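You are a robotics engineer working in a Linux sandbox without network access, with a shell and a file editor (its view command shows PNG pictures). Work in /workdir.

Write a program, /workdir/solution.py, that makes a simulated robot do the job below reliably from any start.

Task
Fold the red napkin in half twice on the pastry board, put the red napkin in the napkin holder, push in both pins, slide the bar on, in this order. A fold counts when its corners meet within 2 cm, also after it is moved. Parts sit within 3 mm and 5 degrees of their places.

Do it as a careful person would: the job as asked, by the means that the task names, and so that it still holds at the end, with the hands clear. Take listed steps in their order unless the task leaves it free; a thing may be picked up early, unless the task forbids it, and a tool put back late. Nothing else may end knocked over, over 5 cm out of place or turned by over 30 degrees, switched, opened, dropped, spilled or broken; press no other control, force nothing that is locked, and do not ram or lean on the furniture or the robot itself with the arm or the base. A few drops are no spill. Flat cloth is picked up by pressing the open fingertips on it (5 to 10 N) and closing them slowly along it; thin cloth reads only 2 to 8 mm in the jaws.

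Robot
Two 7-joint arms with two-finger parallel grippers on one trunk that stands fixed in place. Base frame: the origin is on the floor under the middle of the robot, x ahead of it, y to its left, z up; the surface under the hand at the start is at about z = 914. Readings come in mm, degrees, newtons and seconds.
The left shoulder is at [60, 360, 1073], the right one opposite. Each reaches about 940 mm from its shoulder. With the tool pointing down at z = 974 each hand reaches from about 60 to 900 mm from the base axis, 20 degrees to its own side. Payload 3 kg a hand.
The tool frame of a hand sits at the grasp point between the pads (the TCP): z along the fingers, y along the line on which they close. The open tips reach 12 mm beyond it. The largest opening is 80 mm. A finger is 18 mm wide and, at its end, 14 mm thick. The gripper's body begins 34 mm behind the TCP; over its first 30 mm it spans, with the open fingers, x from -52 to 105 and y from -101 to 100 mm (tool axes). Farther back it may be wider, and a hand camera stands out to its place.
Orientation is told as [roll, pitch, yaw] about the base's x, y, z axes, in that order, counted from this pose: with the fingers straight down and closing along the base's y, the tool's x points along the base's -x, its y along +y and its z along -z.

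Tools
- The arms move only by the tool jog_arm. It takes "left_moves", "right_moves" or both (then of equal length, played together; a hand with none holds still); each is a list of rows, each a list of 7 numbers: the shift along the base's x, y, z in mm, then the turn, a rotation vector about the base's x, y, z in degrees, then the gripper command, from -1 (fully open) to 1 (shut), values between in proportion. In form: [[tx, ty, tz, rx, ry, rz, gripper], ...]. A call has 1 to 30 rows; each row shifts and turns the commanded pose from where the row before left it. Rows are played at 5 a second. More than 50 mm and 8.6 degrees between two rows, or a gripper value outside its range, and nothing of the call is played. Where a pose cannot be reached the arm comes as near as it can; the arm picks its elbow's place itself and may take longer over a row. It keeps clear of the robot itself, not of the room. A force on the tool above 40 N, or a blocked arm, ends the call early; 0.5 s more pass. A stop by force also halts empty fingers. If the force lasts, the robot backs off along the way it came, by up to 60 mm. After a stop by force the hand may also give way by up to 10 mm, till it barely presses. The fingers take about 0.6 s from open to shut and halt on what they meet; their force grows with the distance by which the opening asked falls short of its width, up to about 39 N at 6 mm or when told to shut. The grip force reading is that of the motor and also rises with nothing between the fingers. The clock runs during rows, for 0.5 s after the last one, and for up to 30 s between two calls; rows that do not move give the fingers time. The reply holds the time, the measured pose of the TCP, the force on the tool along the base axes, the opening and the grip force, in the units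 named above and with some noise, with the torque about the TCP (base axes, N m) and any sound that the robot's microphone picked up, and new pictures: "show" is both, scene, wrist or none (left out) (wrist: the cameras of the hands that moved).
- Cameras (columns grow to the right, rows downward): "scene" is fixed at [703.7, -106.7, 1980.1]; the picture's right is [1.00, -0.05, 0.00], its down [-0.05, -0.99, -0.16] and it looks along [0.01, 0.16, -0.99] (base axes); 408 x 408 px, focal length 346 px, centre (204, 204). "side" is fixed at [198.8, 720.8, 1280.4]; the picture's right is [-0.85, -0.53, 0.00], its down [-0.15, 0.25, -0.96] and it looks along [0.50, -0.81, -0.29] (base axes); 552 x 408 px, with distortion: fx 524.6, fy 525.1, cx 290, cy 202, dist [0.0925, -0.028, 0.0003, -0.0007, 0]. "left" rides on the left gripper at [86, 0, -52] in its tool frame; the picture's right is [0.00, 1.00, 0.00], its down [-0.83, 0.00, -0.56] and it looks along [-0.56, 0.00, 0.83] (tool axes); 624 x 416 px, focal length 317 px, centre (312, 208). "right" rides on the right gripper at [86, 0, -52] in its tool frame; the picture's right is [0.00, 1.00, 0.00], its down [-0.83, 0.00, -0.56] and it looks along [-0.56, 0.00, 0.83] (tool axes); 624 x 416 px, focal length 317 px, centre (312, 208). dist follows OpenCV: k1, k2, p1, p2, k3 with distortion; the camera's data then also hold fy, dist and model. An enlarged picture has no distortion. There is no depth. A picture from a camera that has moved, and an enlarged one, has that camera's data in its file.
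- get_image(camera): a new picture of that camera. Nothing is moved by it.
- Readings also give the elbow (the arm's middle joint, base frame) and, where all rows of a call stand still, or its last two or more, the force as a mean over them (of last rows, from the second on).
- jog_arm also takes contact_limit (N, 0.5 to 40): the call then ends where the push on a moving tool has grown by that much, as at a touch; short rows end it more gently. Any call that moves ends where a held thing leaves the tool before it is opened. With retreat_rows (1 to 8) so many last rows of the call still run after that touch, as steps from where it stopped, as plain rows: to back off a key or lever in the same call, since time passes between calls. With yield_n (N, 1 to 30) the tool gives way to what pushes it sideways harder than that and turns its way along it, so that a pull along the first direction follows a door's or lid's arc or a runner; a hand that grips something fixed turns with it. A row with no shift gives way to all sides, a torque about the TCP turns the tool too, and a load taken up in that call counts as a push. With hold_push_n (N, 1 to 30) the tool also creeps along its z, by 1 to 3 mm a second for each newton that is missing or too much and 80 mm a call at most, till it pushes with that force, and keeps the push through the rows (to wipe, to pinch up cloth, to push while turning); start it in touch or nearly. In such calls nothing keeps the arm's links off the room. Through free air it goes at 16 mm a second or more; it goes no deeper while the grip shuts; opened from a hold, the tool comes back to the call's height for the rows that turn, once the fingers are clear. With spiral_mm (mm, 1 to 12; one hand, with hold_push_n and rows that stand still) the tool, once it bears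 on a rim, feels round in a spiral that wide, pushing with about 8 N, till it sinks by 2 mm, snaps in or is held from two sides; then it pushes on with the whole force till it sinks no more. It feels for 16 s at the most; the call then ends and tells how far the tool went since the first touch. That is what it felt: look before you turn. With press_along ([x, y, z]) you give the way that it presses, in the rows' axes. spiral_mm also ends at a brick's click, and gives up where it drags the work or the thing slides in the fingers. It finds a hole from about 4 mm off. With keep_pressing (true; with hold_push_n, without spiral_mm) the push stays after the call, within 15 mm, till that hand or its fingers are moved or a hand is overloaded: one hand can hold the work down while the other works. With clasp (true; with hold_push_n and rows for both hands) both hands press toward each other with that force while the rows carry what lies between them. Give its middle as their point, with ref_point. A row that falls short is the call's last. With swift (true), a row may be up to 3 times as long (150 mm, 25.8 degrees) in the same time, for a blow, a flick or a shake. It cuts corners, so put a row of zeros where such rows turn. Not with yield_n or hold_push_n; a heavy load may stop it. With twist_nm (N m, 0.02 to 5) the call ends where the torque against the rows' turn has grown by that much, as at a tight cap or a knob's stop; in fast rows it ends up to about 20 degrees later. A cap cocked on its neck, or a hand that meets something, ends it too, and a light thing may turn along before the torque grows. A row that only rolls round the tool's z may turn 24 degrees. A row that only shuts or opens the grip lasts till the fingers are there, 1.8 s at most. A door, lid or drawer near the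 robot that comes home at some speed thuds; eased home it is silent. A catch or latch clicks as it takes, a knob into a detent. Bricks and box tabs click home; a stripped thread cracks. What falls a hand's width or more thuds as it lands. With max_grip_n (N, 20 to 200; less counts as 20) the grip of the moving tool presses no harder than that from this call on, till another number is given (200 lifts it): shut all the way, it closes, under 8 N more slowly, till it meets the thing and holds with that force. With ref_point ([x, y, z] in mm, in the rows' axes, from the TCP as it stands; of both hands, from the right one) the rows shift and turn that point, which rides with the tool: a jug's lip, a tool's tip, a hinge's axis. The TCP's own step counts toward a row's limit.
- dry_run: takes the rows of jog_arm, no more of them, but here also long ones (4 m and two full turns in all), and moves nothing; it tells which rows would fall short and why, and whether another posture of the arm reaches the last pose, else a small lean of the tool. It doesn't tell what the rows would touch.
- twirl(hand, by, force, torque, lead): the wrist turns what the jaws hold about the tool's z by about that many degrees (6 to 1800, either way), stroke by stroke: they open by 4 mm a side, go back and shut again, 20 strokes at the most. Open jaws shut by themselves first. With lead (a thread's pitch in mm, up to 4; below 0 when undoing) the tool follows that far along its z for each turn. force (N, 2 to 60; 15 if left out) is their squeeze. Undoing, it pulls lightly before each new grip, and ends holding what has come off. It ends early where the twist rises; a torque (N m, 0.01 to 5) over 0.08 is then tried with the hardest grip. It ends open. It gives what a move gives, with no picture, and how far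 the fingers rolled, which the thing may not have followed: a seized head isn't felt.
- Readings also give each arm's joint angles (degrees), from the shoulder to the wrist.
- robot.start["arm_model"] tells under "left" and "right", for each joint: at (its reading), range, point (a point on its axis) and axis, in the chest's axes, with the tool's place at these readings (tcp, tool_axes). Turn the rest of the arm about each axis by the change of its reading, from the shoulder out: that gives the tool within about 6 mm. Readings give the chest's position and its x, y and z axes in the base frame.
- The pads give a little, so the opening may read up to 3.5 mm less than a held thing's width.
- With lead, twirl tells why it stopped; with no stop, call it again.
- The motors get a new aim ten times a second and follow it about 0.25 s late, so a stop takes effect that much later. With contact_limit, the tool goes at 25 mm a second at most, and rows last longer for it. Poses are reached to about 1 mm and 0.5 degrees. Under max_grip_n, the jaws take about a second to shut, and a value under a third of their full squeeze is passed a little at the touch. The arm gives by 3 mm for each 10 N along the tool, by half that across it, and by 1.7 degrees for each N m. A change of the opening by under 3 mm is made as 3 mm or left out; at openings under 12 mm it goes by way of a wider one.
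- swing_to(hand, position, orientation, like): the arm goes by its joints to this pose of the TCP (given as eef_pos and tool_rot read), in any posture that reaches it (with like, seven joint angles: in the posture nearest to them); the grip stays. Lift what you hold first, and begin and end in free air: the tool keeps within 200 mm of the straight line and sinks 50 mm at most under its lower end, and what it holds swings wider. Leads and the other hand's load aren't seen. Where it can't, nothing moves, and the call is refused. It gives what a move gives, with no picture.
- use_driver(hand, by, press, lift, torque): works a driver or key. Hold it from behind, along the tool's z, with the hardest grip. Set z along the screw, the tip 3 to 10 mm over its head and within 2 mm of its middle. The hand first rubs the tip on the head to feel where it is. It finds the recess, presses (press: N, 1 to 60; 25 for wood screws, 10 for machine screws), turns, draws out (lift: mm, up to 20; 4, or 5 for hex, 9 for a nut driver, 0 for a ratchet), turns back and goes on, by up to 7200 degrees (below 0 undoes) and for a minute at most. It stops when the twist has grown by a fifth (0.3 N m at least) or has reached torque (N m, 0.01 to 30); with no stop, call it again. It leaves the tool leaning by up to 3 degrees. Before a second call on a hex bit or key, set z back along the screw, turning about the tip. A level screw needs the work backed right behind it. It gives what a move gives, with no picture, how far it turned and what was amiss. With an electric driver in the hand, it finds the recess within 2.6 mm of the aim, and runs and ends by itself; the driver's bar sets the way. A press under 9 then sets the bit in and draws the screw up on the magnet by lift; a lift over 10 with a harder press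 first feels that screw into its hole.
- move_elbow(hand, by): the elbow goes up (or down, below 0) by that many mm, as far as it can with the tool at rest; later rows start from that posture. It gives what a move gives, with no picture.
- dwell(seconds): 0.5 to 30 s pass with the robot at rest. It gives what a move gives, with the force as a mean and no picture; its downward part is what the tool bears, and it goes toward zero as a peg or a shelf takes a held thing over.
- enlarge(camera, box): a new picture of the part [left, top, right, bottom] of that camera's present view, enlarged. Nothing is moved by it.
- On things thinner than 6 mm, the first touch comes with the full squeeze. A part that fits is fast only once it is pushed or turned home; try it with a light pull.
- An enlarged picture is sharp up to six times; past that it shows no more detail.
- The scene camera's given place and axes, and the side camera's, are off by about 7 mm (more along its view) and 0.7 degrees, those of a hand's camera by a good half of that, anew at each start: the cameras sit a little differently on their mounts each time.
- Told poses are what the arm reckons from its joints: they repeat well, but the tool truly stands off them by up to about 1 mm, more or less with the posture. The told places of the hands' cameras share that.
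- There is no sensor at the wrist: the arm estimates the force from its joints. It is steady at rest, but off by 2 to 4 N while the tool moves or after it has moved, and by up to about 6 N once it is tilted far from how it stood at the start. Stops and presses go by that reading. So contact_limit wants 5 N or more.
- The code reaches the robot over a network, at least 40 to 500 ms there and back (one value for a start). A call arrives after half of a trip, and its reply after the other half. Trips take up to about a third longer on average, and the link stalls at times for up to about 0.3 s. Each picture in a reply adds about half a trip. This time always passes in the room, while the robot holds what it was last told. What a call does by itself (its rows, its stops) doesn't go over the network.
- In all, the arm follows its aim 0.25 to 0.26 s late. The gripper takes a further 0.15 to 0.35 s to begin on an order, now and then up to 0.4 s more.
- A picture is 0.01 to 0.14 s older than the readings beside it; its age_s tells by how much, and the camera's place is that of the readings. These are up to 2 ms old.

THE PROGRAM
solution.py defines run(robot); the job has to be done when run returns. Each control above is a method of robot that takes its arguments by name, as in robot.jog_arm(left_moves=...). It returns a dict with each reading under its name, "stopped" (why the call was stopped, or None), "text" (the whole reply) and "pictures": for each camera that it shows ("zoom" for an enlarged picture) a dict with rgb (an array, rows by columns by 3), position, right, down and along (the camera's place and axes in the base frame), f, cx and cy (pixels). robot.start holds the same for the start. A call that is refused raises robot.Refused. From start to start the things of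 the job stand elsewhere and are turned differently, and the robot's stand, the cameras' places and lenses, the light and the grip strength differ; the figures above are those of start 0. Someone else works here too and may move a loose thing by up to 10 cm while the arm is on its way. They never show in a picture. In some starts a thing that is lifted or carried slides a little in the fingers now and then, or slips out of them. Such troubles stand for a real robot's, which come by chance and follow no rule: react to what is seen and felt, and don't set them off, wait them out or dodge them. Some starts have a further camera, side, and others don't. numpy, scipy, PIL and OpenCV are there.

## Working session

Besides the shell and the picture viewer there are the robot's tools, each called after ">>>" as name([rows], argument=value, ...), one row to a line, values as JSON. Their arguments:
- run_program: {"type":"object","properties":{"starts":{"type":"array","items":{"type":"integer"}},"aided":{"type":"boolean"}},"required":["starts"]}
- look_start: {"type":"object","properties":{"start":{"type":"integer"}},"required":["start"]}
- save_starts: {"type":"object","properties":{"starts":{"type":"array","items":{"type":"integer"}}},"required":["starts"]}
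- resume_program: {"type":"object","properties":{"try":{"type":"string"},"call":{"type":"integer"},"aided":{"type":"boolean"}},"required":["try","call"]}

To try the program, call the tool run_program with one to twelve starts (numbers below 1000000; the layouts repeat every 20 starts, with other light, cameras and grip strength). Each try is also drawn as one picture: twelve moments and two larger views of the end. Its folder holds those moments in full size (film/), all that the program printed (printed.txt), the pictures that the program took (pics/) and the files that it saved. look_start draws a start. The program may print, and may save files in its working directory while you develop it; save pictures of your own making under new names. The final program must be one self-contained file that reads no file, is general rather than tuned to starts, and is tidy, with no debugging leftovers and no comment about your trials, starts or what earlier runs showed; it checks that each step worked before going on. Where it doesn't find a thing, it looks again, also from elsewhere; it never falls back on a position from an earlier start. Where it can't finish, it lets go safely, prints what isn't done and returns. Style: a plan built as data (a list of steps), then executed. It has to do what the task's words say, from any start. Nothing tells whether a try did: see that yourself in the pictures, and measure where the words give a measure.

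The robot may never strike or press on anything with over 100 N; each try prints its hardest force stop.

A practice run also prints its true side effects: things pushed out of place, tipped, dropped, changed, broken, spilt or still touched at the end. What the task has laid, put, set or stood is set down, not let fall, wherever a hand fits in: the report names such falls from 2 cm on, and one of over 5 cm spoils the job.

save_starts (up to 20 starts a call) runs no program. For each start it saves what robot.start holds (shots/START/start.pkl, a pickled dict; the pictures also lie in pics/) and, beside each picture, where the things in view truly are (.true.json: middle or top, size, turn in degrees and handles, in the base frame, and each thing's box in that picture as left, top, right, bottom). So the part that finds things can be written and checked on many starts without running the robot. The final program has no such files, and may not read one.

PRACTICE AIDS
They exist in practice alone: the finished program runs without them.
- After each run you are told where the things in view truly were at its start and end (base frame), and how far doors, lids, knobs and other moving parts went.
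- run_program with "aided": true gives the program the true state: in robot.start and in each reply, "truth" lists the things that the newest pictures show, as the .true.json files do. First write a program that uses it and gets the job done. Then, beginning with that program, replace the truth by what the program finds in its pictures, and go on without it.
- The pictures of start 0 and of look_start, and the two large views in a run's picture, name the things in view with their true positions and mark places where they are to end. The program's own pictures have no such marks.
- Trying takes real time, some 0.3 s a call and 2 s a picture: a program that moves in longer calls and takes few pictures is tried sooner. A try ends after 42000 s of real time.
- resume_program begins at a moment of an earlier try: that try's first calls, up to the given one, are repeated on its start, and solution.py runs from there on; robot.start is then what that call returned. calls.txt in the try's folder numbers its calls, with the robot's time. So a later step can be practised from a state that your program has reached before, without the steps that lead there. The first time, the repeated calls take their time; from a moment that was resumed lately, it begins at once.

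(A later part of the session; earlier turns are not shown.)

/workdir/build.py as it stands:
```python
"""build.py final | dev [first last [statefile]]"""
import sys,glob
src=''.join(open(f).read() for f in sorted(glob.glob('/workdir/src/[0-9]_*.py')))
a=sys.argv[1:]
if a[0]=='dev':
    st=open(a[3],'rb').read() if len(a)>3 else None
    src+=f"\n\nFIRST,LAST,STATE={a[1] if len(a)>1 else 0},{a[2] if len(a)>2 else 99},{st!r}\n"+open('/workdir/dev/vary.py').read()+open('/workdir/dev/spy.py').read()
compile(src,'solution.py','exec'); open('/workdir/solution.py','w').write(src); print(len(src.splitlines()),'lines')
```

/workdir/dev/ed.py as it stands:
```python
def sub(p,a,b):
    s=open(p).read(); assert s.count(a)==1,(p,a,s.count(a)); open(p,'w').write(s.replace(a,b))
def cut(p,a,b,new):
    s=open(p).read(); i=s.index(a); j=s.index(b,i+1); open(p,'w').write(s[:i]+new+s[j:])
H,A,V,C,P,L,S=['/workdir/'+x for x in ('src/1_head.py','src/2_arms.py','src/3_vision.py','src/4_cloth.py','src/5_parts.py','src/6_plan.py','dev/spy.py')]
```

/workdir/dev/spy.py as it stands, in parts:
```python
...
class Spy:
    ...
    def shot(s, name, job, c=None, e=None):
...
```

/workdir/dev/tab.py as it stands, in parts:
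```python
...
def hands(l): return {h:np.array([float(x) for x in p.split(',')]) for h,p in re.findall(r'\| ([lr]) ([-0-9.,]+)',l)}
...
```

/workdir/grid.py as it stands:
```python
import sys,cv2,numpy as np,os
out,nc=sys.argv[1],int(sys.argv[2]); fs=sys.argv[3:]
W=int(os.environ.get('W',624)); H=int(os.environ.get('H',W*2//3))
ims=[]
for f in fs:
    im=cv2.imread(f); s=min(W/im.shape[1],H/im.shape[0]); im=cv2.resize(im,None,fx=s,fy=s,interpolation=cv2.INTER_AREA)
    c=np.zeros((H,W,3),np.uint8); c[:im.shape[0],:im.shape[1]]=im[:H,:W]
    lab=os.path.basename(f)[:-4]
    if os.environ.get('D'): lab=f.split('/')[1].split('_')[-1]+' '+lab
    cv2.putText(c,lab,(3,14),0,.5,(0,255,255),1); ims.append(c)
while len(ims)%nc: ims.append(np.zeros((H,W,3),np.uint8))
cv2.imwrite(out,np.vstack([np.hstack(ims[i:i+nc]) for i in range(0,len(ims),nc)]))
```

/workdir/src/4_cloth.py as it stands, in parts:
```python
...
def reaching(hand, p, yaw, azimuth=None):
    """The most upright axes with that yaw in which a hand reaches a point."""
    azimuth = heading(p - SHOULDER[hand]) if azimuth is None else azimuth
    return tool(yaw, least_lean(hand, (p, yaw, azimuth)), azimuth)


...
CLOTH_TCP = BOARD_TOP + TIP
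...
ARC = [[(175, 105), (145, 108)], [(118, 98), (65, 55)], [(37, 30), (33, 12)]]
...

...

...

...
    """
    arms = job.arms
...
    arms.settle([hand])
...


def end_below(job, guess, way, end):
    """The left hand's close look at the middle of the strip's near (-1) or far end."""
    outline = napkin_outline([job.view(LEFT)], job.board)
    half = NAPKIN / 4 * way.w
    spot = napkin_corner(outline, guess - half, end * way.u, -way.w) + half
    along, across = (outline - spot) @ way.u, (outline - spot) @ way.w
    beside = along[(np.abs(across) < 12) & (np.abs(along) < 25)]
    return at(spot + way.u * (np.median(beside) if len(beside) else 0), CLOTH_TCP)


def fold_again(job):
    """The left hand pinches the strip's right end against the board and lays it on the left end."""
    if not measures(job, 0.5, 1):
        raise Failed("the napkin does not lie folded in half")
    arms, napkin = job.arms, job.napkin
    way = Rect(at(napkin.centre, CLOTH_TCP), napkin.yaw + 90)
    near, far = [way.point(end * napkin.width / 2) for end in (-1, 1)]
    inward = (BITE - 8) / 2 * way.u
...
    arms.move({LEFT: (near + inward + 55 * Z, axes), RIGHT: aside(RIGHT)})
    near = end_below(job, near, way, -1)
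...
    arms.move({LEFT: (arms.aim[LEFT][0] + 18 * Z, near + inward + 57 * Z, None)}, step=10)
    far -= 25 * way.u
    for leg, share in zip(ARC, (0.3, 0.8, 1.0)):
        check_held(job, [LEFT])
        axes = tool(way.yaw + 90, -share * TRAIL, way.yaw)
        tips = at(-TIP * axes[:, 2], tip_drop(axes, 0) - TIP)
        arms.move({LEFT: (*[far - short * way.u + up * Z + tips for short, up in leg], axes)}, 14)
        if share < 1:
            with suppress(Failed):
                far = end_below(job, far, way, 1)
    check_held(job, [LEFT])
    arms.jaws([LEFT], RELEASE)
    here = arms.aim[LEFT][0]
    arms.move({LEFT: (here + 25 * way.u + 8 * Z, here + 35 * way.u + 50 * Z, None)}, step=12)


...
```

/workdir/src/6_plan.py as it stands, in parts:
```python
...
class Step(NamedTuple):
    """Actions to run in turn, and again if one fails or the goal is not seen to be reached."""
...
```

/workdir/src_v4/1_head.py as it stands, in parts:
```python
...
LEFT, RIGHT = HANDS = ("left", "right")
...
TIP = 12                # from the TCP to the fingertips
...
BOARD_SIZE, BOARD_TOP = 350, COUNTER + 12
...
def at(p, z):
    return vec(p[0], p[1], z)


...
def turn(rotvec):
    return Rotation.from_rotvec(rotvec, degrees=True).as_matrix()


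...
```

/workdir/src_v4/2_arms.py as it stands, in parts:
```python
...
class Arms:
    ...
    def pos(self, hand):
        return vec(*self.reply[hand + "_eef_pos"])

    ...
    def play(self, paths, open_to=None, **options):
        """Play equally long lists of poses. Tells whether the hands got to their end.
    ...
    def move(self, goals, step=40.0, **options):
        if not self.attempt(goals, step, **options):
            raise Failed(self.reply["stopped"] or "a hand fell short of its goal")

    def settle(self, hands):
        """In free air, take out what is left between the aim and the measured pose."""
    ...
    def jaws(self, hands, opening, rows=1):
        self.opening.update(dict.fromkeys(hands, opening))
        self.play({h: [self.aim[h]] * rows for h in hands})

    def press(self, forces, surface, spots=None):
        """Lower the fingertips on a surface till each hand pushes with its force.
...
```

```bash
cd /workdir && cp dev/vary.py dev/vary26.py && python3 - <<'E'
exec(open('dev/ed.py').read())
sub(C,'def end_below','''def pinch_edge(job, hand, edge, inward, axes, thickness):
    """Pinch an edge with one fingertip on the cloth and the other on the board.

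    The hand rolls as the jaws shut, so that both keep in touch and no layer is left behind.
    """
    arms = job.arms
    rolled = [turn(np.cross(inward, Z) * math.degrees(thickness / (gap + 8))) @ axes
              for gap in np.linspace(arms.opening[hand], 18, 11)]
    spot = edge + inward * (arms.opening[hand] / 2 - 6) - TIP * rolled[0][:, 2]
    arms.move({hand: (at(spot, CLOTH_TCP + 25), rolled[0])}, step=20)
    arms.settle([hand])
    arms.press({hand: 8}, BOARD_TOP)
    arms.play({hand: [(arms.aim[hand][0], axes) for axes in rolled[:-1]]}, open_to=18)
    arms.jaws([hand], 0, rows=2)


def end_below''')
sub(C,'''    axes = turn(-2 * way.w) @ reaching(''','''    axes = reaching(''')
sub(C,'''    arms.opening[LEFT] = BITE + 8\n''','''    arms.opening[LEFT] = BITE + 6\n''')
sub(C,'''    arms.settle([LEFT])
    near = end_below(job, near, way, -1)
    arms.press({LEFT: 7}, BOARD_TOP, {LEFT: near + inward - TIP * axes[:, 2]})
    arms.jaws([LEFT], 0, rows=2)
''','''    near = end_below(job, near, way, -1)
    pinch_edge(job, LEFT, near, way.u, axes, THICK)
''')
sub(C,'TRAIL, RELEASE = 25, 18','TRAIL, RELEASE, THICK = 25, 18, 2.0')
E
cat > dev/vary.py <<'E'
SHOTS=['fold_again']
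PROBE=[]
TRACE=['end_below']
def VARY(key): pass
BITE=45
_held=check_held
def check_held(job,hands):
    job.robot.shot(f'p{job.robot.n:03d}',job,job.arms.pos(hands[0])-15*Z,75)
    _held(job,hands)
def measures(*a,**k): return True
TEST=[Step('x',[fold_again,survey],tries=1)]
E
python3 build.py dev 0 6 runs/026_start23/state_30.pkl
```

```text
1401 lines
```

>>> resume_program(try="026_start23", call=30, aided=true)

```text
start 23: the program ran to its end; ended at 77 s after 26 calls; force stops 0; side effects: none; picture: runs/027_start23/film.png
truly, at the start (base frame, mm): red napkin middle [757.0, 26.0, 928.0], its own corners [[609.0, 171.0, 927.0], [607.0, -110.0, 927.0], [903.0, -122.0, 927.0], [907.0, 171.0, 927.0]], 98% lying open; pastry board top [743.0, 17.0, 926.0], turned -89.0 degrees; napkin holder top [690.0, -300.0, 922.0], turned 0.0 degrees; weight bar middle [683.0, 329.0, 923.0], turned -3.0 degrees; brass pin middle [636.0, 402.0, 946.0], turned -103.0 degrees; brass pin middle [685.0, 391.0, 946.0], turned -103.0 degrees; pin block middle [661.0, 397.0, 924.0], turned -13.0 degrees; bottle stopper middle [661.0, 254.0, 924.0], turned -174.0 degrees; napkin holder middle [690.0, -300.0, 927.0], turned 0.0 degrees; pastry board middle [743.0, 17.0, 920.0], turned -89.0 degrees
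truly, at the end (base frame, mm): red napkin middle [682.0, 77.0, 930.0], its own corners [[750.0, 145.0, 927.0], [746.0, 148.0, 930.0], [736.0, 169.0, 928.0], [754.0, 138.0, 928.0]], 27% lying open; pastry board top [743.0, 19.0, 926.0], turned -89.0 degrees; napkin holder top [690.0, -300.0, 922.0], turned 0.0 degrees; weight bar middle [683.0, 329.0, 923.0], turned -3.0 degrees; brass pin middle [636.0, 402.0, 946.0], turned -103.0 degrees; brass pin middle [685.0, 391.0, 946.0], turned -103.0 degrees; bottle stopper middle [661.0, 254.0, 924.0], turned -174.0 degrees; pastry board middle [743.0, 19.0, 920.0], turned -89.0 degrees; napkin holder middle [690.0, -300.0, 927.0], turned 0.0 degrees; pin block middle [661.0, 397.0, 924.0], turned -13.0 degrees; towel drawer middle [737.0, 172.0, 787.0], slid to 0.0 (shut 0.0, open 380.0); cutlery drawer middle [736.0, -255.0, 786.0], slid to 0.0 (shut 0.0, open 380.0)
truly, parts that move: cutlery drawer slides from 0 (shut) to 380 (open) mm: 0 at the start, 0 to 0 on the way, 0 at the end; towel drawer slides from 0 (shut) to 380 (open) mm: 0 at the start, 0 to 0 on the way, 0 at the end; wrap drawer slides from 0 (shut) to 380 (open) mm: 0 at the start, 0 to 0 on the way, 0 at the end
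Done.
```

```bash
cd /workdir && grep -E "#|RES|FAIL|T red" runs/027_start23/log.txt | cut -c1-100; D=1 W=470 python3 grid.py v/g.png 3 runs/027_start23/s_*.png runs/027_start23/v*survey_r.png
```

```text
      T red napkin 752,175,927 758,-121,926 760,-124,927 755,173,928 top 932.0 open 0.52
  #1 t=46.0/10 | l 684.5,-106.1,993.2 r-0,0,-179 F0.6,0,0 g51.0 | r 600.6,-329.8,1090.1 r-0,0,90 F-0
  #3 t=47.4/5 | l 685.6,-104.7,963.2 r-2,0,-179 F-1.1,0.4,-0.1 g51.0  
  #4 t=48.3/3 | l 684.6,-103.6,963.1 r-2,0,-179 F-1.4,0.2,-0.8 g51.0  
  #5 t=49.4/5 | l 684.2,-103.7,945.1 r-2,0,-179 F-0.4,0.3,0.1 g51.0  
  #6 t=50.6/14 | l 684.5,-103.6,939.4 r-2,0,-179 F-2.2,1.5,6 g50.8  
  #7 t=51.4/9 | l 684.6,-103.6,939.3 r-2,0,-179 F-3,2,7.1 g50.8  
  #8 t=54.1/24 | l 684.2,-105.3,939.7 r-3,0,-179 F-0.7,-4.6,6.6 g17.2  
  #9 t=59.9/45 | l 684.2,-104.3,939.6 r-4,0,-179 F-1.9,-3.3,6.3 g3.0  
  #10 t=61.9/22 | l 684.4,-104,994.8 r-4,0,-179 F-0.6,0,0.4 g3.0  
      T red napkin 750,145,927 737,-138,975 736,-134,990 754,138,928 top 1005.0 open 0.45
  #12 t=64.9/28 | l 682.2,5.2,1048.1 r7,0,-179 F-1.1,-0.9,-0.5 g3.0  
      T red napkin 750,145,927 739,-27,1035 743,-7,1034 754,139,928 top 1058.0 open 0.29
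      T red napkin 750,145,927 739,-27,1034 743,-7,1034 754,139,928 top 1058.0 open 0.29
  #15 t=67.5/18 | l 680.7,80.1,997.4 r20,0,-179 F-0.3,1.5,-1 g2.8  
      T red napkin 750,145,927 739,47,992 745,69,986 754,139,928 top 1007.0 open 0.26
      T red napkin 750,145,927 739,47,992 744,68,985 754,139,928 top 1007.0 open 0.26
  #18 t=69.7/14 | l 678.9,114.1,955.2 r25,0,-179 F-1.3,-0.4,-0.5 g2.8  
      T red napkin 750,145,927 743,88,951 745,109,945 754,139,928 top 966.0 open 0.24
  #20 t=71.2/11 | l 678.9,114.4,954.9 r25,0,-179 F-1.2,-0.4,-0.3 g17.8  
  #21 t=73.2/12 | l 679.1,149.4,1005.5 r25,0,-179 F0.8,-1.8,-4 g17.8  
      T red napkin 750,145,927 746,148,930 736,169,928 754,138,928 top 954.0 open 0.27
RES fold_again spread 36 14,-24,-1 10,-21,2 0,0,0 18,-31,0
  #23 t=76.6/6 | l 700.4,130.9,1130 r-0,0,-90 F-1.6,-1.6,0.4 g80.0 | r 699.7,-128.8,1130.4 r0,0,90 F
```

View /workdir/v/g.png

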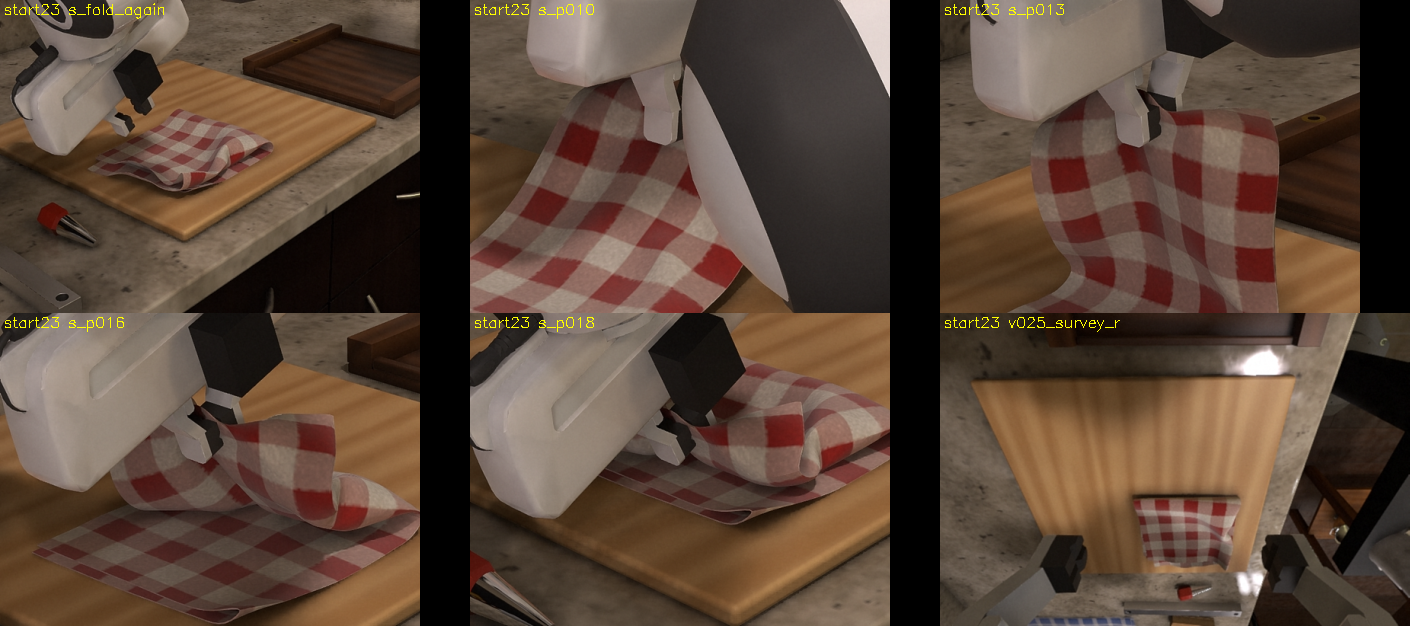

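```bash
cd /workdir && ls && cat src/1_head.py src/2_arms.py
```

```text
build.py
dev
grid.py
pics
runs
shots
solution.py
src
src_v2
src_v3
src_v3b
src_v4
start0
truth.py
v
"""Fold the napkin twice, lay it in its holder, push in the pins, slide the bar on.

Everything is found with the two hand cameras, which are first calibrated on the counter.
Neither arm reaches both the parts and the holder, so the left hand sets each part down on
the cleared board and the right hand takes it from there.
Units are mm, degrees and newtons, in the base frame.
"""
import itertools
import math
from contextlib import suppress
from functools import partial
from typing import Callable, NamedTuple, Optional

import cv2
import numpy as np
from scipy.optimize import least_squares, minimize
from scipy.spatial.transform import Rotation

LEFT, RIGHT = HANDS = ("left", "right")
SIDE = {LEFT: 1, RIGHT: -1}
OTHER = {LEFT: RIGHT, RIGHT: LEFT}
X, Y, Z = np.eye(3)

# The robot.
DOWN = np.diag([-1.0, 1.0, -1.0])
SHOULDER = {h: np.array([60.0, 360.0 * SIDE[h], 1073.0]) for h in HANDS}
FLANGE, WRIST_OFFSET, WRIST_REACH = 207, 88, 703
TIP = 12                # from the TCP to the fingertips
FINGER = (18, 14)       # width and thickness of a fingertip
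STIFFNESS = 2.3         # N for each mm that a hand is told to go into a surface
EMPTY_GAP = 0.9         # shut jaws that read less hold nothing

# The things.
COUNTER = 914
NAPKIN = 298
BOARD_SIZE, BOARD_TOP = 350, COUNTER + 12
HOLDER_FLOOR, HOLDER_TOP, HOLDER_INSIDE = COUNTER + 8, COUNTER + 26, 210
BLOCK_TOP, BLOCK_DEPTH = COUNTER + 20, 16
PIN_LENGTH, PIN_RADIUS, PIN_SPACING, SOCKET_DEPTH = 56, 4, 232, 18
BAR_LENGTH, BAR_WIDTH, BAR_HEIGHT = 254, 22, 18


class Failed(Exception):
    """A step did not work."""


# ---------------------------------------------------------------- geometry

def vec(*values):
    return np.array(values, float)


def norm(v):
    return float(np.linalg.norm(v))


def unit(v):
    return v / norm(v)


def at(p, z):
    return vec(p[0], p[1], z)


def heading(v):
    return math.degrees(math.atan2(v[1], v[0]))


def toward(angle):
    return vec(math.cos(math.radians(angle)), math.sin(math.radians(angle)), 0)


def wrap(angle, period):
    return (angle + period / 2) % period - period / 2


def turn(rotvec):
    return Rotation.from_rotvec(rotvec, degrees=True).as_matrix()


def turn_between(a, b):
    return Rotation.from_matrix(b @ a.T).as_rotvec(degrees=True)


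def tool(yaw, lean=0.0, azimuth=None):
    """Axes of a hand that points down, yawed, with its fingers then leant toward an azimuth."""
    azimuth = yaw if azimuth is None else azimuth
    return turn(lean * toward(azimuth - 90)) @ turn(yaw * Z) @ DOWN


def in_reach(hand, p, axes):
    z = axes[:, 2]
    d = p - FLANGE * z - SHOULDER[hand]
    return math.hypot(d @ z, norm(d - (d @ z) * z) - WRIST_OFFSET) < WRIST_REACH


def least_lean(hand, *stops):
    """The smallest lean with which a hand reaches every (point, yaw, azimuth)."""
    for lean in range(41):
        if all(in_reach(hand, p, tool(yaw, lean, azimuth)) for p, yaw, azimuth in stops):
            return lean
    raise Failed(f"the {hand} hand does not reach that far")


def tip_drop(axes, gap):
    """How far the lowest corner of the fingertips lies below the TCP."""
    return float(np.abs(axes[2]) @ [FINGER[0] / 2, gap / 2 + FINGER[1], TIP])


class Rect(NamedTuple):
    """A level rectangle: u runs along its length and w across it, to the left of u."""
    centre: np.ndarray
    yaw: float
    length: float = 0.0
    width: float = 0.0

    @property
    def u(self):
        return toward(self.yaw)

    @property
    def w(self):
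        return toward(self.yaw + 90)

    def point(self, along, across=0.0, up=0.0):
        return self.centre + self.u * along + self.w * across + Z * up

    def corner(self, end, side):
        return self.point(end * self.length / 2, side * self.width / 2)

    def corners(self):
        return np.array([self.corner(end, side) for end in (-1, 1) for side in (-1, 1)])

    def margin(self, p):
        """How far points lie inside the nearest edge."""
        d = p - self.centre
        return np.minimum(self.length / 2 - np.abs(d @ self.u), self.width / 2 - np.abs(d @ self.w))


def bounding_rect(points, yaw=0.0):
    """The smallest rectangle round the points, with u within 45 degrees of yaw."""
    yaw += wrap(cv2.minAreaRect(points[:, :2].astype(np.float32))[2] - yaw, 90)
    axes = turn(yaw * Z)
    low, high = (points @ axes).min(0), (points @ axes).max(0)
    return Rect(axes @ (low + high) / 2, yaw, *(high - low)[:2])


# ---------------------------------------------------------------- motion

class Arms:
    """Moves the hands to absolute poses, keeping track of what they were last told."""

    def __init__(self, robot):
        self.robot = robot
        self.reply = robot.start
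        self.aim = {h: self.pose(h) for h in HANDS}
        self.opening = dict.fromkeys(HANDS, 80)

    def pos(self, hand):
        return vec(*self.reply[hand + "_eef_pos"])

    def pose(self, hand):
        angles = self.reply[hand + "_tool_rot"]
        return self.pos(hand), Rotation.from_euler("xyz", angles, degrees=True).as_matrix() @ DOWN

    def gap(self, hand):
        return self.reply[hand + "_finger_gap"]

    def load(self, hand):
        return self.reply[hand + "_contact_force"][2]

    def holds(self, hand):
        return self.opening[hand] == 0 and self.gap(hand) > EMPTY_GAP

    def play(self, paths, open_to=None, **options):
        """Play equally long lists of poses. Tells whether the hands got to their end.

        With open_to, the jaws open evenly on the way.
        """
        count = len(next(iter(paths.values())))
        grips = {h: 1 - np.linspace(self.opening[h], open_to or self.opening[h], count + 1)[1:] / 40
                 for h in paths}
        self.opening.update({h: open_to or self.opening[h] for h in paths})
        for first in range(0, count, 30):
            moves = {}
            for hand, path in paths.items():
                poses = [self.aim[hand]] + path[first:first + 30]
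                moves[hand + "_moves"] = [
                    np.r_[q - p, turn_between(a, b), grip].tolist()
                    for (p, a), (q, b), grip in zip(poses, poses[1:], grips[hand][first:])]
                self.aim[hand] = poses[-1]
            self.reply = self.robot.jog_arm(**moves, **options)
            astray = any(norm(self.aim[h][0] - self.pos(h)) > 14 for h in paths)
            if self.reply["stopped"] or "out of reach" in self.reply["text"] or astray:
                self.aim.update({h: self.pose(h) for h in paths})
                return False
        return True

    def attempt(self, goals, step=40.0, turn_step=8.2, **options):
        """Take each hand through (waypoints..., end axes or None) in straight lines."""
        routes = {h: [self.aim[h][0], *goal[:-1]] for h, goal in goals.items()}
        turns = {h: np.zeros(3) if goal[-1] is None else turn_between(self.aim[h][1], goal[-1])
                 for h, goal in goals.items()}
        legs = np.max([np.linalg.norm(np.diff(r, axis=0), axis=1) for r in routes.values()], 0)
        legs += 1e-3
        rows = max(legs.sum() / step, max(norm(t) for t in turns.values()) / turn_step)
        counts = np.ceil(rows * legs / legs.sum()).astype(int)
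        paths = {}
        for hand, route in routes.items():
            points = [a + (b - a) * k / n for a, b, n in zip(route, route[1:], counts)
                      for k in range(1, n + 1)]
            paths[hand] = [(p, turn(turns[hand] * k / len(points)) @ self.aim[hand][1])
                           for k, p in enumerate(points, 1)]
        return self.play(paths, **options)

    def move(self, goals, step=40.0, **options):
        if not self.attempt(goals, step, **options):
            raise Failed(self.reply["stopped"] or "a hand fell short of its goal")

    def settle(self, hands):
        """In free air, take out what is left between the aim and the measured pose."""
        for _ in range(3):
            paths = {h: [self.aim[h]] for h in hands
                     if norm((self.aim[h][0] - self.pos(h)) * vec(1, 1, 0.5)) > 0.7
                     or norm(turn_between(self.aim[h][1], self.pose(h)[1])) > 0.35}
            if not paths:
                return
            self.aim.update({h: self.pose(h) for h in paths})
            self.play(paths)

    def shift(self, offsets, step=40.0):
        self.move({h: (self.aim[h][0] + d, None) for h, d in offsets.items()}, step)

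    def jaws(self, hands, opening, rows=1):
        self.opening.update(dict.fromkeys(hands, opening))
        self.play({h: [self.aim[h]] * rows for h in hands})

    def press(self, forces, surface, spots=None):
        """Lower the fingertips on a surface till each hand pushes with its force.

        Gives for each hand the commanded height at which it would just touch.
        """
        spots = spots or {h: self.aim[h][0] for h in forces}
        level = {h: surface + tip_drop(self.aim[h][1], self.opening[h]) for h in forces}
        self.move({h: (at(spots[h], level[h] + 22), at(spots[h], level[h] + 5), None)
                   for h in forces}, step=25)
        free = {h: self.load(h) for h in forces}
        down = {h: 5 + forces[h] / STIFFNESS for h in forces}
        for _ in range(6):
            self.shift({h: -Z * d for h, d in down.items()}, step=4)
            push = {h: self.load(h) - free[h] for h in forces}
            down = {h: float(np.clip((forces[h] - push[h]) / STIFFNESS, -2.5, 2.5))
                    for h in forces if not -1.5 < push[h] - forces[h] < 2}
            if not down:
                return {h: self.aim[h][0][2] + push[h] / STIFFNESS for h in forces}
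        raise Failed("the fingertips do not settle on the surface")

    def feel_in(self, hand):
        """Feel round in a small spiral till the held part drops into place."""
        self.play({hand: [self.aim[hand]] * 2}, hold_push_n=12, spiral_mm=4)
        self.aim[hand] = self.pose(hand)
```

```bash
cd /workdir && cat src/4_cloth.py
```

```text
# ---------------------------------------------------------------- the job

class Job:
    """The robot, and what it has found out so far."""

    def __init__(self, robot):
        self.robot = robot
        self.arms = Arms(robot)
        self.mount = {h: np.zeros(6) for h in HANDS}
        self.stone = {}
        self.board = self.holder = self.napkin = None
        self.surveyed = None    # the arms' reply at the last survey
        self.attempt = 0        # how often the present step has been tried before
        self.stray = None       # where a part was last known to be after it got away

    def view(self, hand):
        picture = self.robot.get_image(camera=hand)["pictures"][hand]
        if hand not in self.stone:
            self.stone[hand] = stone_tone(picture["rgb"])
        return View(picture, self.arms.pose(hand), self.arms.gap(hand), self.mount[hand],
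                    self.stone[hand])


def mirrored(hand, x, y, z, yaw, lean=0.0, azimuth=0.0):
    """A pose given for the left hand, as either hand takes it on its own side."""
    side = SIDE[hand]
    return vec(x, y * side, z), tool(yaw * side, lean, azimuth * side)


def aside(hand):
    return mirrored(hand, 600, 330, 1090, -90)


def reaching(hand, p, yaw, azimuth=None):
    """The most upright axes with that yaw in which a hand reaches a point."""
    azimuth = heading(p - SHOULDER[hand]) if azimuth is None else azimuth
    return tool(yaw, least_lean(hand, (p, yaw, azimuth)), azimuth)


def calibrate(job):
    views = {h: [] for h in HANDS}
    for pose in [(560, 230, 1150, 0), (660, 190, 1030, -60, 20, 120), (700, 210, 1060, -70),
                 (660, 190, 1020, -150)]:
        job.arms.move({h: mirrored(h, *pose) for h in HANDS})
        for hand in HANDS:
            views[hand].append(job.view(hand))
    job.mount = {h: fit_mount(views[h]) for h in HANDS}


# ---------------------------------------------------------------- the napkin

CLOTH_TCP = BOARD_TOP + TIP
RIDGE = 40      # the opening with which a ridge is gathered
BITE = 36       # how much of an edge is pinched
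LAY = [(32, 112), (80, 68), (150, 8)]   # (distance back, height) of a crease that is laid down
# Legs, with a look after each, through (distance short of the far edge, height) of a held edge.
ARC = [[(175, 105), (145, 108)], [(118, 98), (65, 55)], [(37, 30), (33, 12)]]
TRAIL, RELEASE, THICK = 25, 18, 2.0


def look_at_board(job):
    for x, y, z in [(700, 130, 1130), (740, 170, 1230), (640, 230, 1230)]:
        job.arms.opening.update(dict.fromkeys(HANDS, 80))
        job.arms.move({h: mirrored(h, x, y, z, -90) for h in HANDS})
        views = [job.view(h) for h in HANDS]
        with suppress(Failed):
            job.board = find_board(views)
            return views
    raise Failed("the pastry board is not in view")


def survey(job):
    """The napkin as it lies on the board; it is looked at anew once the arms have moved."""
    if job.surveyed is not job.arms.reply:
        views = look_at_board(job)
        job.napkin = napkin_rect(napkin_outline(views, job.board), job.board.yaw)
        job.surveyed = job.arms.reply
    return job.napkin


def measures(job, length, width):
    """Whether the napkin's outline has these shares of its full size."""
    napkin = survey(job)
    return all(-28 < size - share * NAPKIN < 14
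               for size, share in ((napkin.length, length), (napkin.width, width)))


def lies_square(job):
    napkin, board = survey(job), job.board
    return (abs(napkin.yaw - board.yaw) < 7 and board.margin(napkin.corners()).min() > -20
            and all(board.margin(napkin.corner(-1, side)) > 14 for side in (-1, 1)))


def square_up(job):
    """Slide the open napkin wholly on to the board, in line with its edges."""
    arms, board, napkin = job.arms, job.board, job.napkin
    edge = napkin.point(-napkin.length / 2)
    along = max((edge - board.centre) @ board.u, 25 - BOARD_SIZE / 2)
    starts = {h: edge + napkin.u * 190 + napkin.w * 118 * SIDE[h] for h in HANDS}
    ends = {h: board.point(along + 190, 118 * SIDE[h], 2) for h in HANDS}
    arms.opening.update(dict.fromkeys(HANDS, 14))
    farthest = {h: max(starts[h], ends[h], key=lambda p: norm(p - SHOULDER[h])) for h in HANDS}
    arms.move({h: (starts[h] + 70 * Z, reaching(h, farthest[h] + 70 * Z, -45 * SIDE[h],
                                                -45 * SIDE[h])) for h in HANDS})
    arms.press(dict.fromkeys(HANDS, 4), BOARD_TOP + 1)
    arms.shift({h: ends[h] - starts[h] for h in HANDS}, step=8)
    arms.shift(dict.fromkeys(HANDS, 50 * Z))


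def check_held(job, hands):
    for hand in hands:
        if not job.arms.holds(hand):
            raise Failed(f"the {hand} hand holds nothing")


def fold_once(job):
    """Pinch the line across the middle, lift it till both halves hang, and lay them down as one."""
    if not measures(job, 1, 1):
        raise Failed("the napkin does not lie open")
    arms, board, napkin, inset = job.arms, job.board, job.napkin, 45
    arms.opening.update(dict.fromkeys(HANDS, RIDGE))
    arms.move({h: (napkin.point(0, (napkin.width / 2 - inset) * SIDE[h], 55),
                   tool(napkin.yaw - 90 * SIDE[h])) for h in HANDS})
    arms.press(dict.fromkeys(HANDS, 7), BOARD_TOP + 1)
    arms.jaws(HANDS, 0, rows=2)
    arms.shift(dict.fromkeys(HANDS, 20 * Z), step=10)
    way = Rect(at(board.point(max(5, 770 - board.centre[0]), 8), CLOTH_TCP), board.yaw)
    across = NAPKIN / 2 - inset - 2
    for leg in ([(0, 142)], LAY):
        check_held(job, HANDS)
        arms.move({h: (*[way.point(-back, across * SIDE[h], up) for back, up in leg],
                       tool(way.yaw - 90 * SIDE[h], 12, way.yaw)) for h in HANDS}, step=12)
    check_held(job, HANDS)
    arms.jaws(HANDS, 50)
    arms.shift(dict.fromkeys(HANDS, 50 * Z - 12 * way.u), step=15)


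def pinch_edge(job, hand, edge, inward, axes, thickness):
    """Pinch an edge with one fingertip on the cloth and the other on the board.

    The hand rolls as the jaws shut, so that both keep in touch and no layer is left behind.
    """
    arms = job.arms
    rolled = [turn(np.cross(inward, Z) * math.degrees(thickness / (gap + 8))) @ axes
              for gap in np.linspace(arms.opening[hand], 18, 11)]
    spot = edge + inward * (arms.opening[hand] / 2 - 6) - TIP * rolled[0][:, 2]
    arms.move({hand: (at(spot, CLOTH_TCP + 25), rolled[0])}, step=20)
    arms.settle([hand])
    arms.press({hand: 8}, BOARD_TOP)
    arms.play({hand: [(arms.aim[hand][0], axes) for axes in rolled[:-1]]}, open_to=18)
    arms.jaws([hand], 0, rows=2)


def end_below(job, guess, way, end):
    """The left hand's close look at the middle of the strip's near (-1) or far end."""
    outline = napkin_outline([job.view(LEFT)], job.board)
    half = NAPKIN / 4 * way.w
    spot = napkin_corner(outline, guess - half, end * way.u, -way.w) + half
    along, across = (outline - spot) @ way.u, (outline - spot) @ way.w
    beside = along[(np.abs(across) < 12) & (np.abs(along) < 25)]
    return at(spot + way.u * (np.median(beside) if len(beside) else 0), CLOTH_TCP)


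def fold_again(job):
    """The left hand pinches the strip's right end against the board and lays it on the left end."""
    if not measures(job, 0.5, 1):
        raise Failed("the napkin does not lie folded in half")
    arms, napkin = job.arms, job.napkin
    way = Rect(at(napkin.centre, CLOTH_TCP), napkin.yaw + 90)
    near, far = [way.point(end * napkin.width / 2) for end in (-1, 1)]
    inward = (BITE - 8) / 2 * way.u
    axes = reaching(LEFT, near + inward + 55 * Z, way.yaw + 90, napkin.yaw)
    arms.opening[LEFT] = BITE + 6
    arms.move({LEFT: (near + inward + 55 * Z, axes), RIGHT: aside(RIGHT)})
    near = end_below(job, near, way, -1)
    pinch_edge(job, LEFT, near, way.u, axes, THICK)
    arms.move({LEFT: (arms.aim[LEFT][0] + 18 * Z, near + inward + 57 * Z, None)}, step=10)
    far -= 25 * way.u
    for leg, share in zip(ARC, (0.3, 0.8, 1.0)):
        check_held(job, [LEFT])
        axes = tool(way.yaw + 90, -share * TRAIL, way.yaw)
        tips = at(-TIP * axes[:, 2], tip_drop(axes, 0) - TIP)
        arms.move({LEFT: (*[far - short * way.u + up * Z + tips for short, up in leg], axes)}, 14)
        if share < 1:
            with suppress(Failed):
                far = end_below(job, far, way, 1)
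    check_held(job, [LEFT])
    arms.jaws([LEFT], RELEASE)
    here = arms.aim[LEFT][0]
    arms.move({LEFT: (here + 25 * way.u + 8 * Z, here + 35 * way.u + 50 * Z, None)}, step=12)


def comb(job, hands, layers, slant, inset):
    """Flatten far corners: one fingertip holds the cloth while the other slides out over it."""
    arms, napkin, begin = job.arms, job.napkin, 13
    out = {h: toward(napkin.yaw + slant * SIDE[h]) for h in hands}
    goals = {h: aside(h) for h in HANDS}
    for hand in hands:
        spot = napkin.corner(1, SIDE[hand]) - inset * out[hand] + 50 * Z
        yaw = napkin.yaw + (slant - 90) * SIDE[hand]
        roll = turn(2 * np.cross(out[hand], Z))
        goals[hand] = spot, roll @ reaching(hand, spot + 36 * out[hand], yaw, yaw)
        arms.opening[hand] = begin
    arms.move(goals)
    arms.press(dict.fromkeys(hands, 7), BOARD_TOP + layers)
    arms.move({h: (arms.aim[h][0] + (80 - begin) / 2 * out[h], None) for h in hands}, 3, open_to=80)
    arms.shift(dict.fromkeys(hands, 40 * Z))


def smooth_top(job):
    comb(job, [LEFT], 3, slant=45, inset=72)


def slide_napkin(job, hand, centre, by, surface, end_yaw):
    """Press on the napkin's middle with open fingers, then shift and turn it as one piece."""
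    arms = job.arms
    lean = least_lean(hand, (centre + 50 * Z, end_yaw, end_yaw))
    arms.opening[hand] = 80
    arms.move({hand: (at(job.napkin.centre, surface + 60), tool(end_yaw - by, lean)),
               OTHER[hand]: aside(OTHER[hand])})
    arms.press({hand: 8}, surface)
    goal = at(centre, arms.aim[hand][0][2])
    for yaw in (end_yaw - 0.45 * by, end_yaw):
        arms.move({hand: (goal, tool(yaw, lean))}, step=10, turn_step=6.5)
    arms.shift({hand: 50 * Z})


def look_for_holder(job):
    """Find the holder with the right hand's camera. Gives the view that showed it."""
    middle = job.holder.centre if job.holder else vec(690, -325, 0)
    for x, y, z in [(0, -45, 1095), (0, -120, 1190), (-40, 20, 1190)]:
        job.arms.opening[RIGHT] = 80
        job.arms.move({RIGHT: (at(middle + vec(x, y, 0), z), tool(90)), LEFT: aside(LEFT)})
        view = job.view(RIGHT)
        with suppress(Failed):
            job.holder = find_holder([view])
            return view
    raise Failed("the napkin holder is not in view")


def carry_napkin(job):
    """Pinch the crease that faces the holder and draw the square in, low, so that it stays flat."""
    arms, napkin, holder = job.arms, job.napkin, job.holder
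    opening, inset = 48, 16
    spot = napkin.point(0, inset - napkin.width / 2)
    arms.opening[RIGHT] = opening
    arms.move({RIGHT: (at(spot, CLOTH_TCP + 60), tool(napkin.yaw, 2.5, napkin.yaw + 90))})
    arms.press({RIGHT: 8}, BOARD_TOP)
    arms.jaws([RIGHT], 0, rows=2)
    arms.move({RIGHT: (arms.aim[RIGHT][0] + 42 * Z - 10 * napkin.w, None)}, step=12)
    check_held(job, [RIGHT])
    end = holder.point(0, inset + opening / 2 - napkin.width / 2)
    arms.move({RIGHT: (at(end + 110 * holder.w, CLOTH_TCP + 40),
                       at(end, HOLDER_FLOOR + TIP + 5), tool(holder.yaw))}, step=16)
    check_held(job, [RIGHT])
    arms.jaws([RIGHT], 70)
    arms.shift({RIGHT: 50 * Z}, step=20)


def centred_in_holder(job):
    view = look_for_holder(job)
    holder = job.holder
    napkin = job.napkin = find_checks([view], holder.point(0, 0, 8), holder.yaw)
    return norm((napkin.centre - holder.centre)[:2]) < 7 and abs(napkin.yaw - holder.yaw) < 5


def centre_napkin(job):
    by = job.holder.yaw - job.napkin.yaw
    slide_napkin(job, RIGHT, job.holder.centre, by, HOLDER_FLOOR + 4, 90)
```

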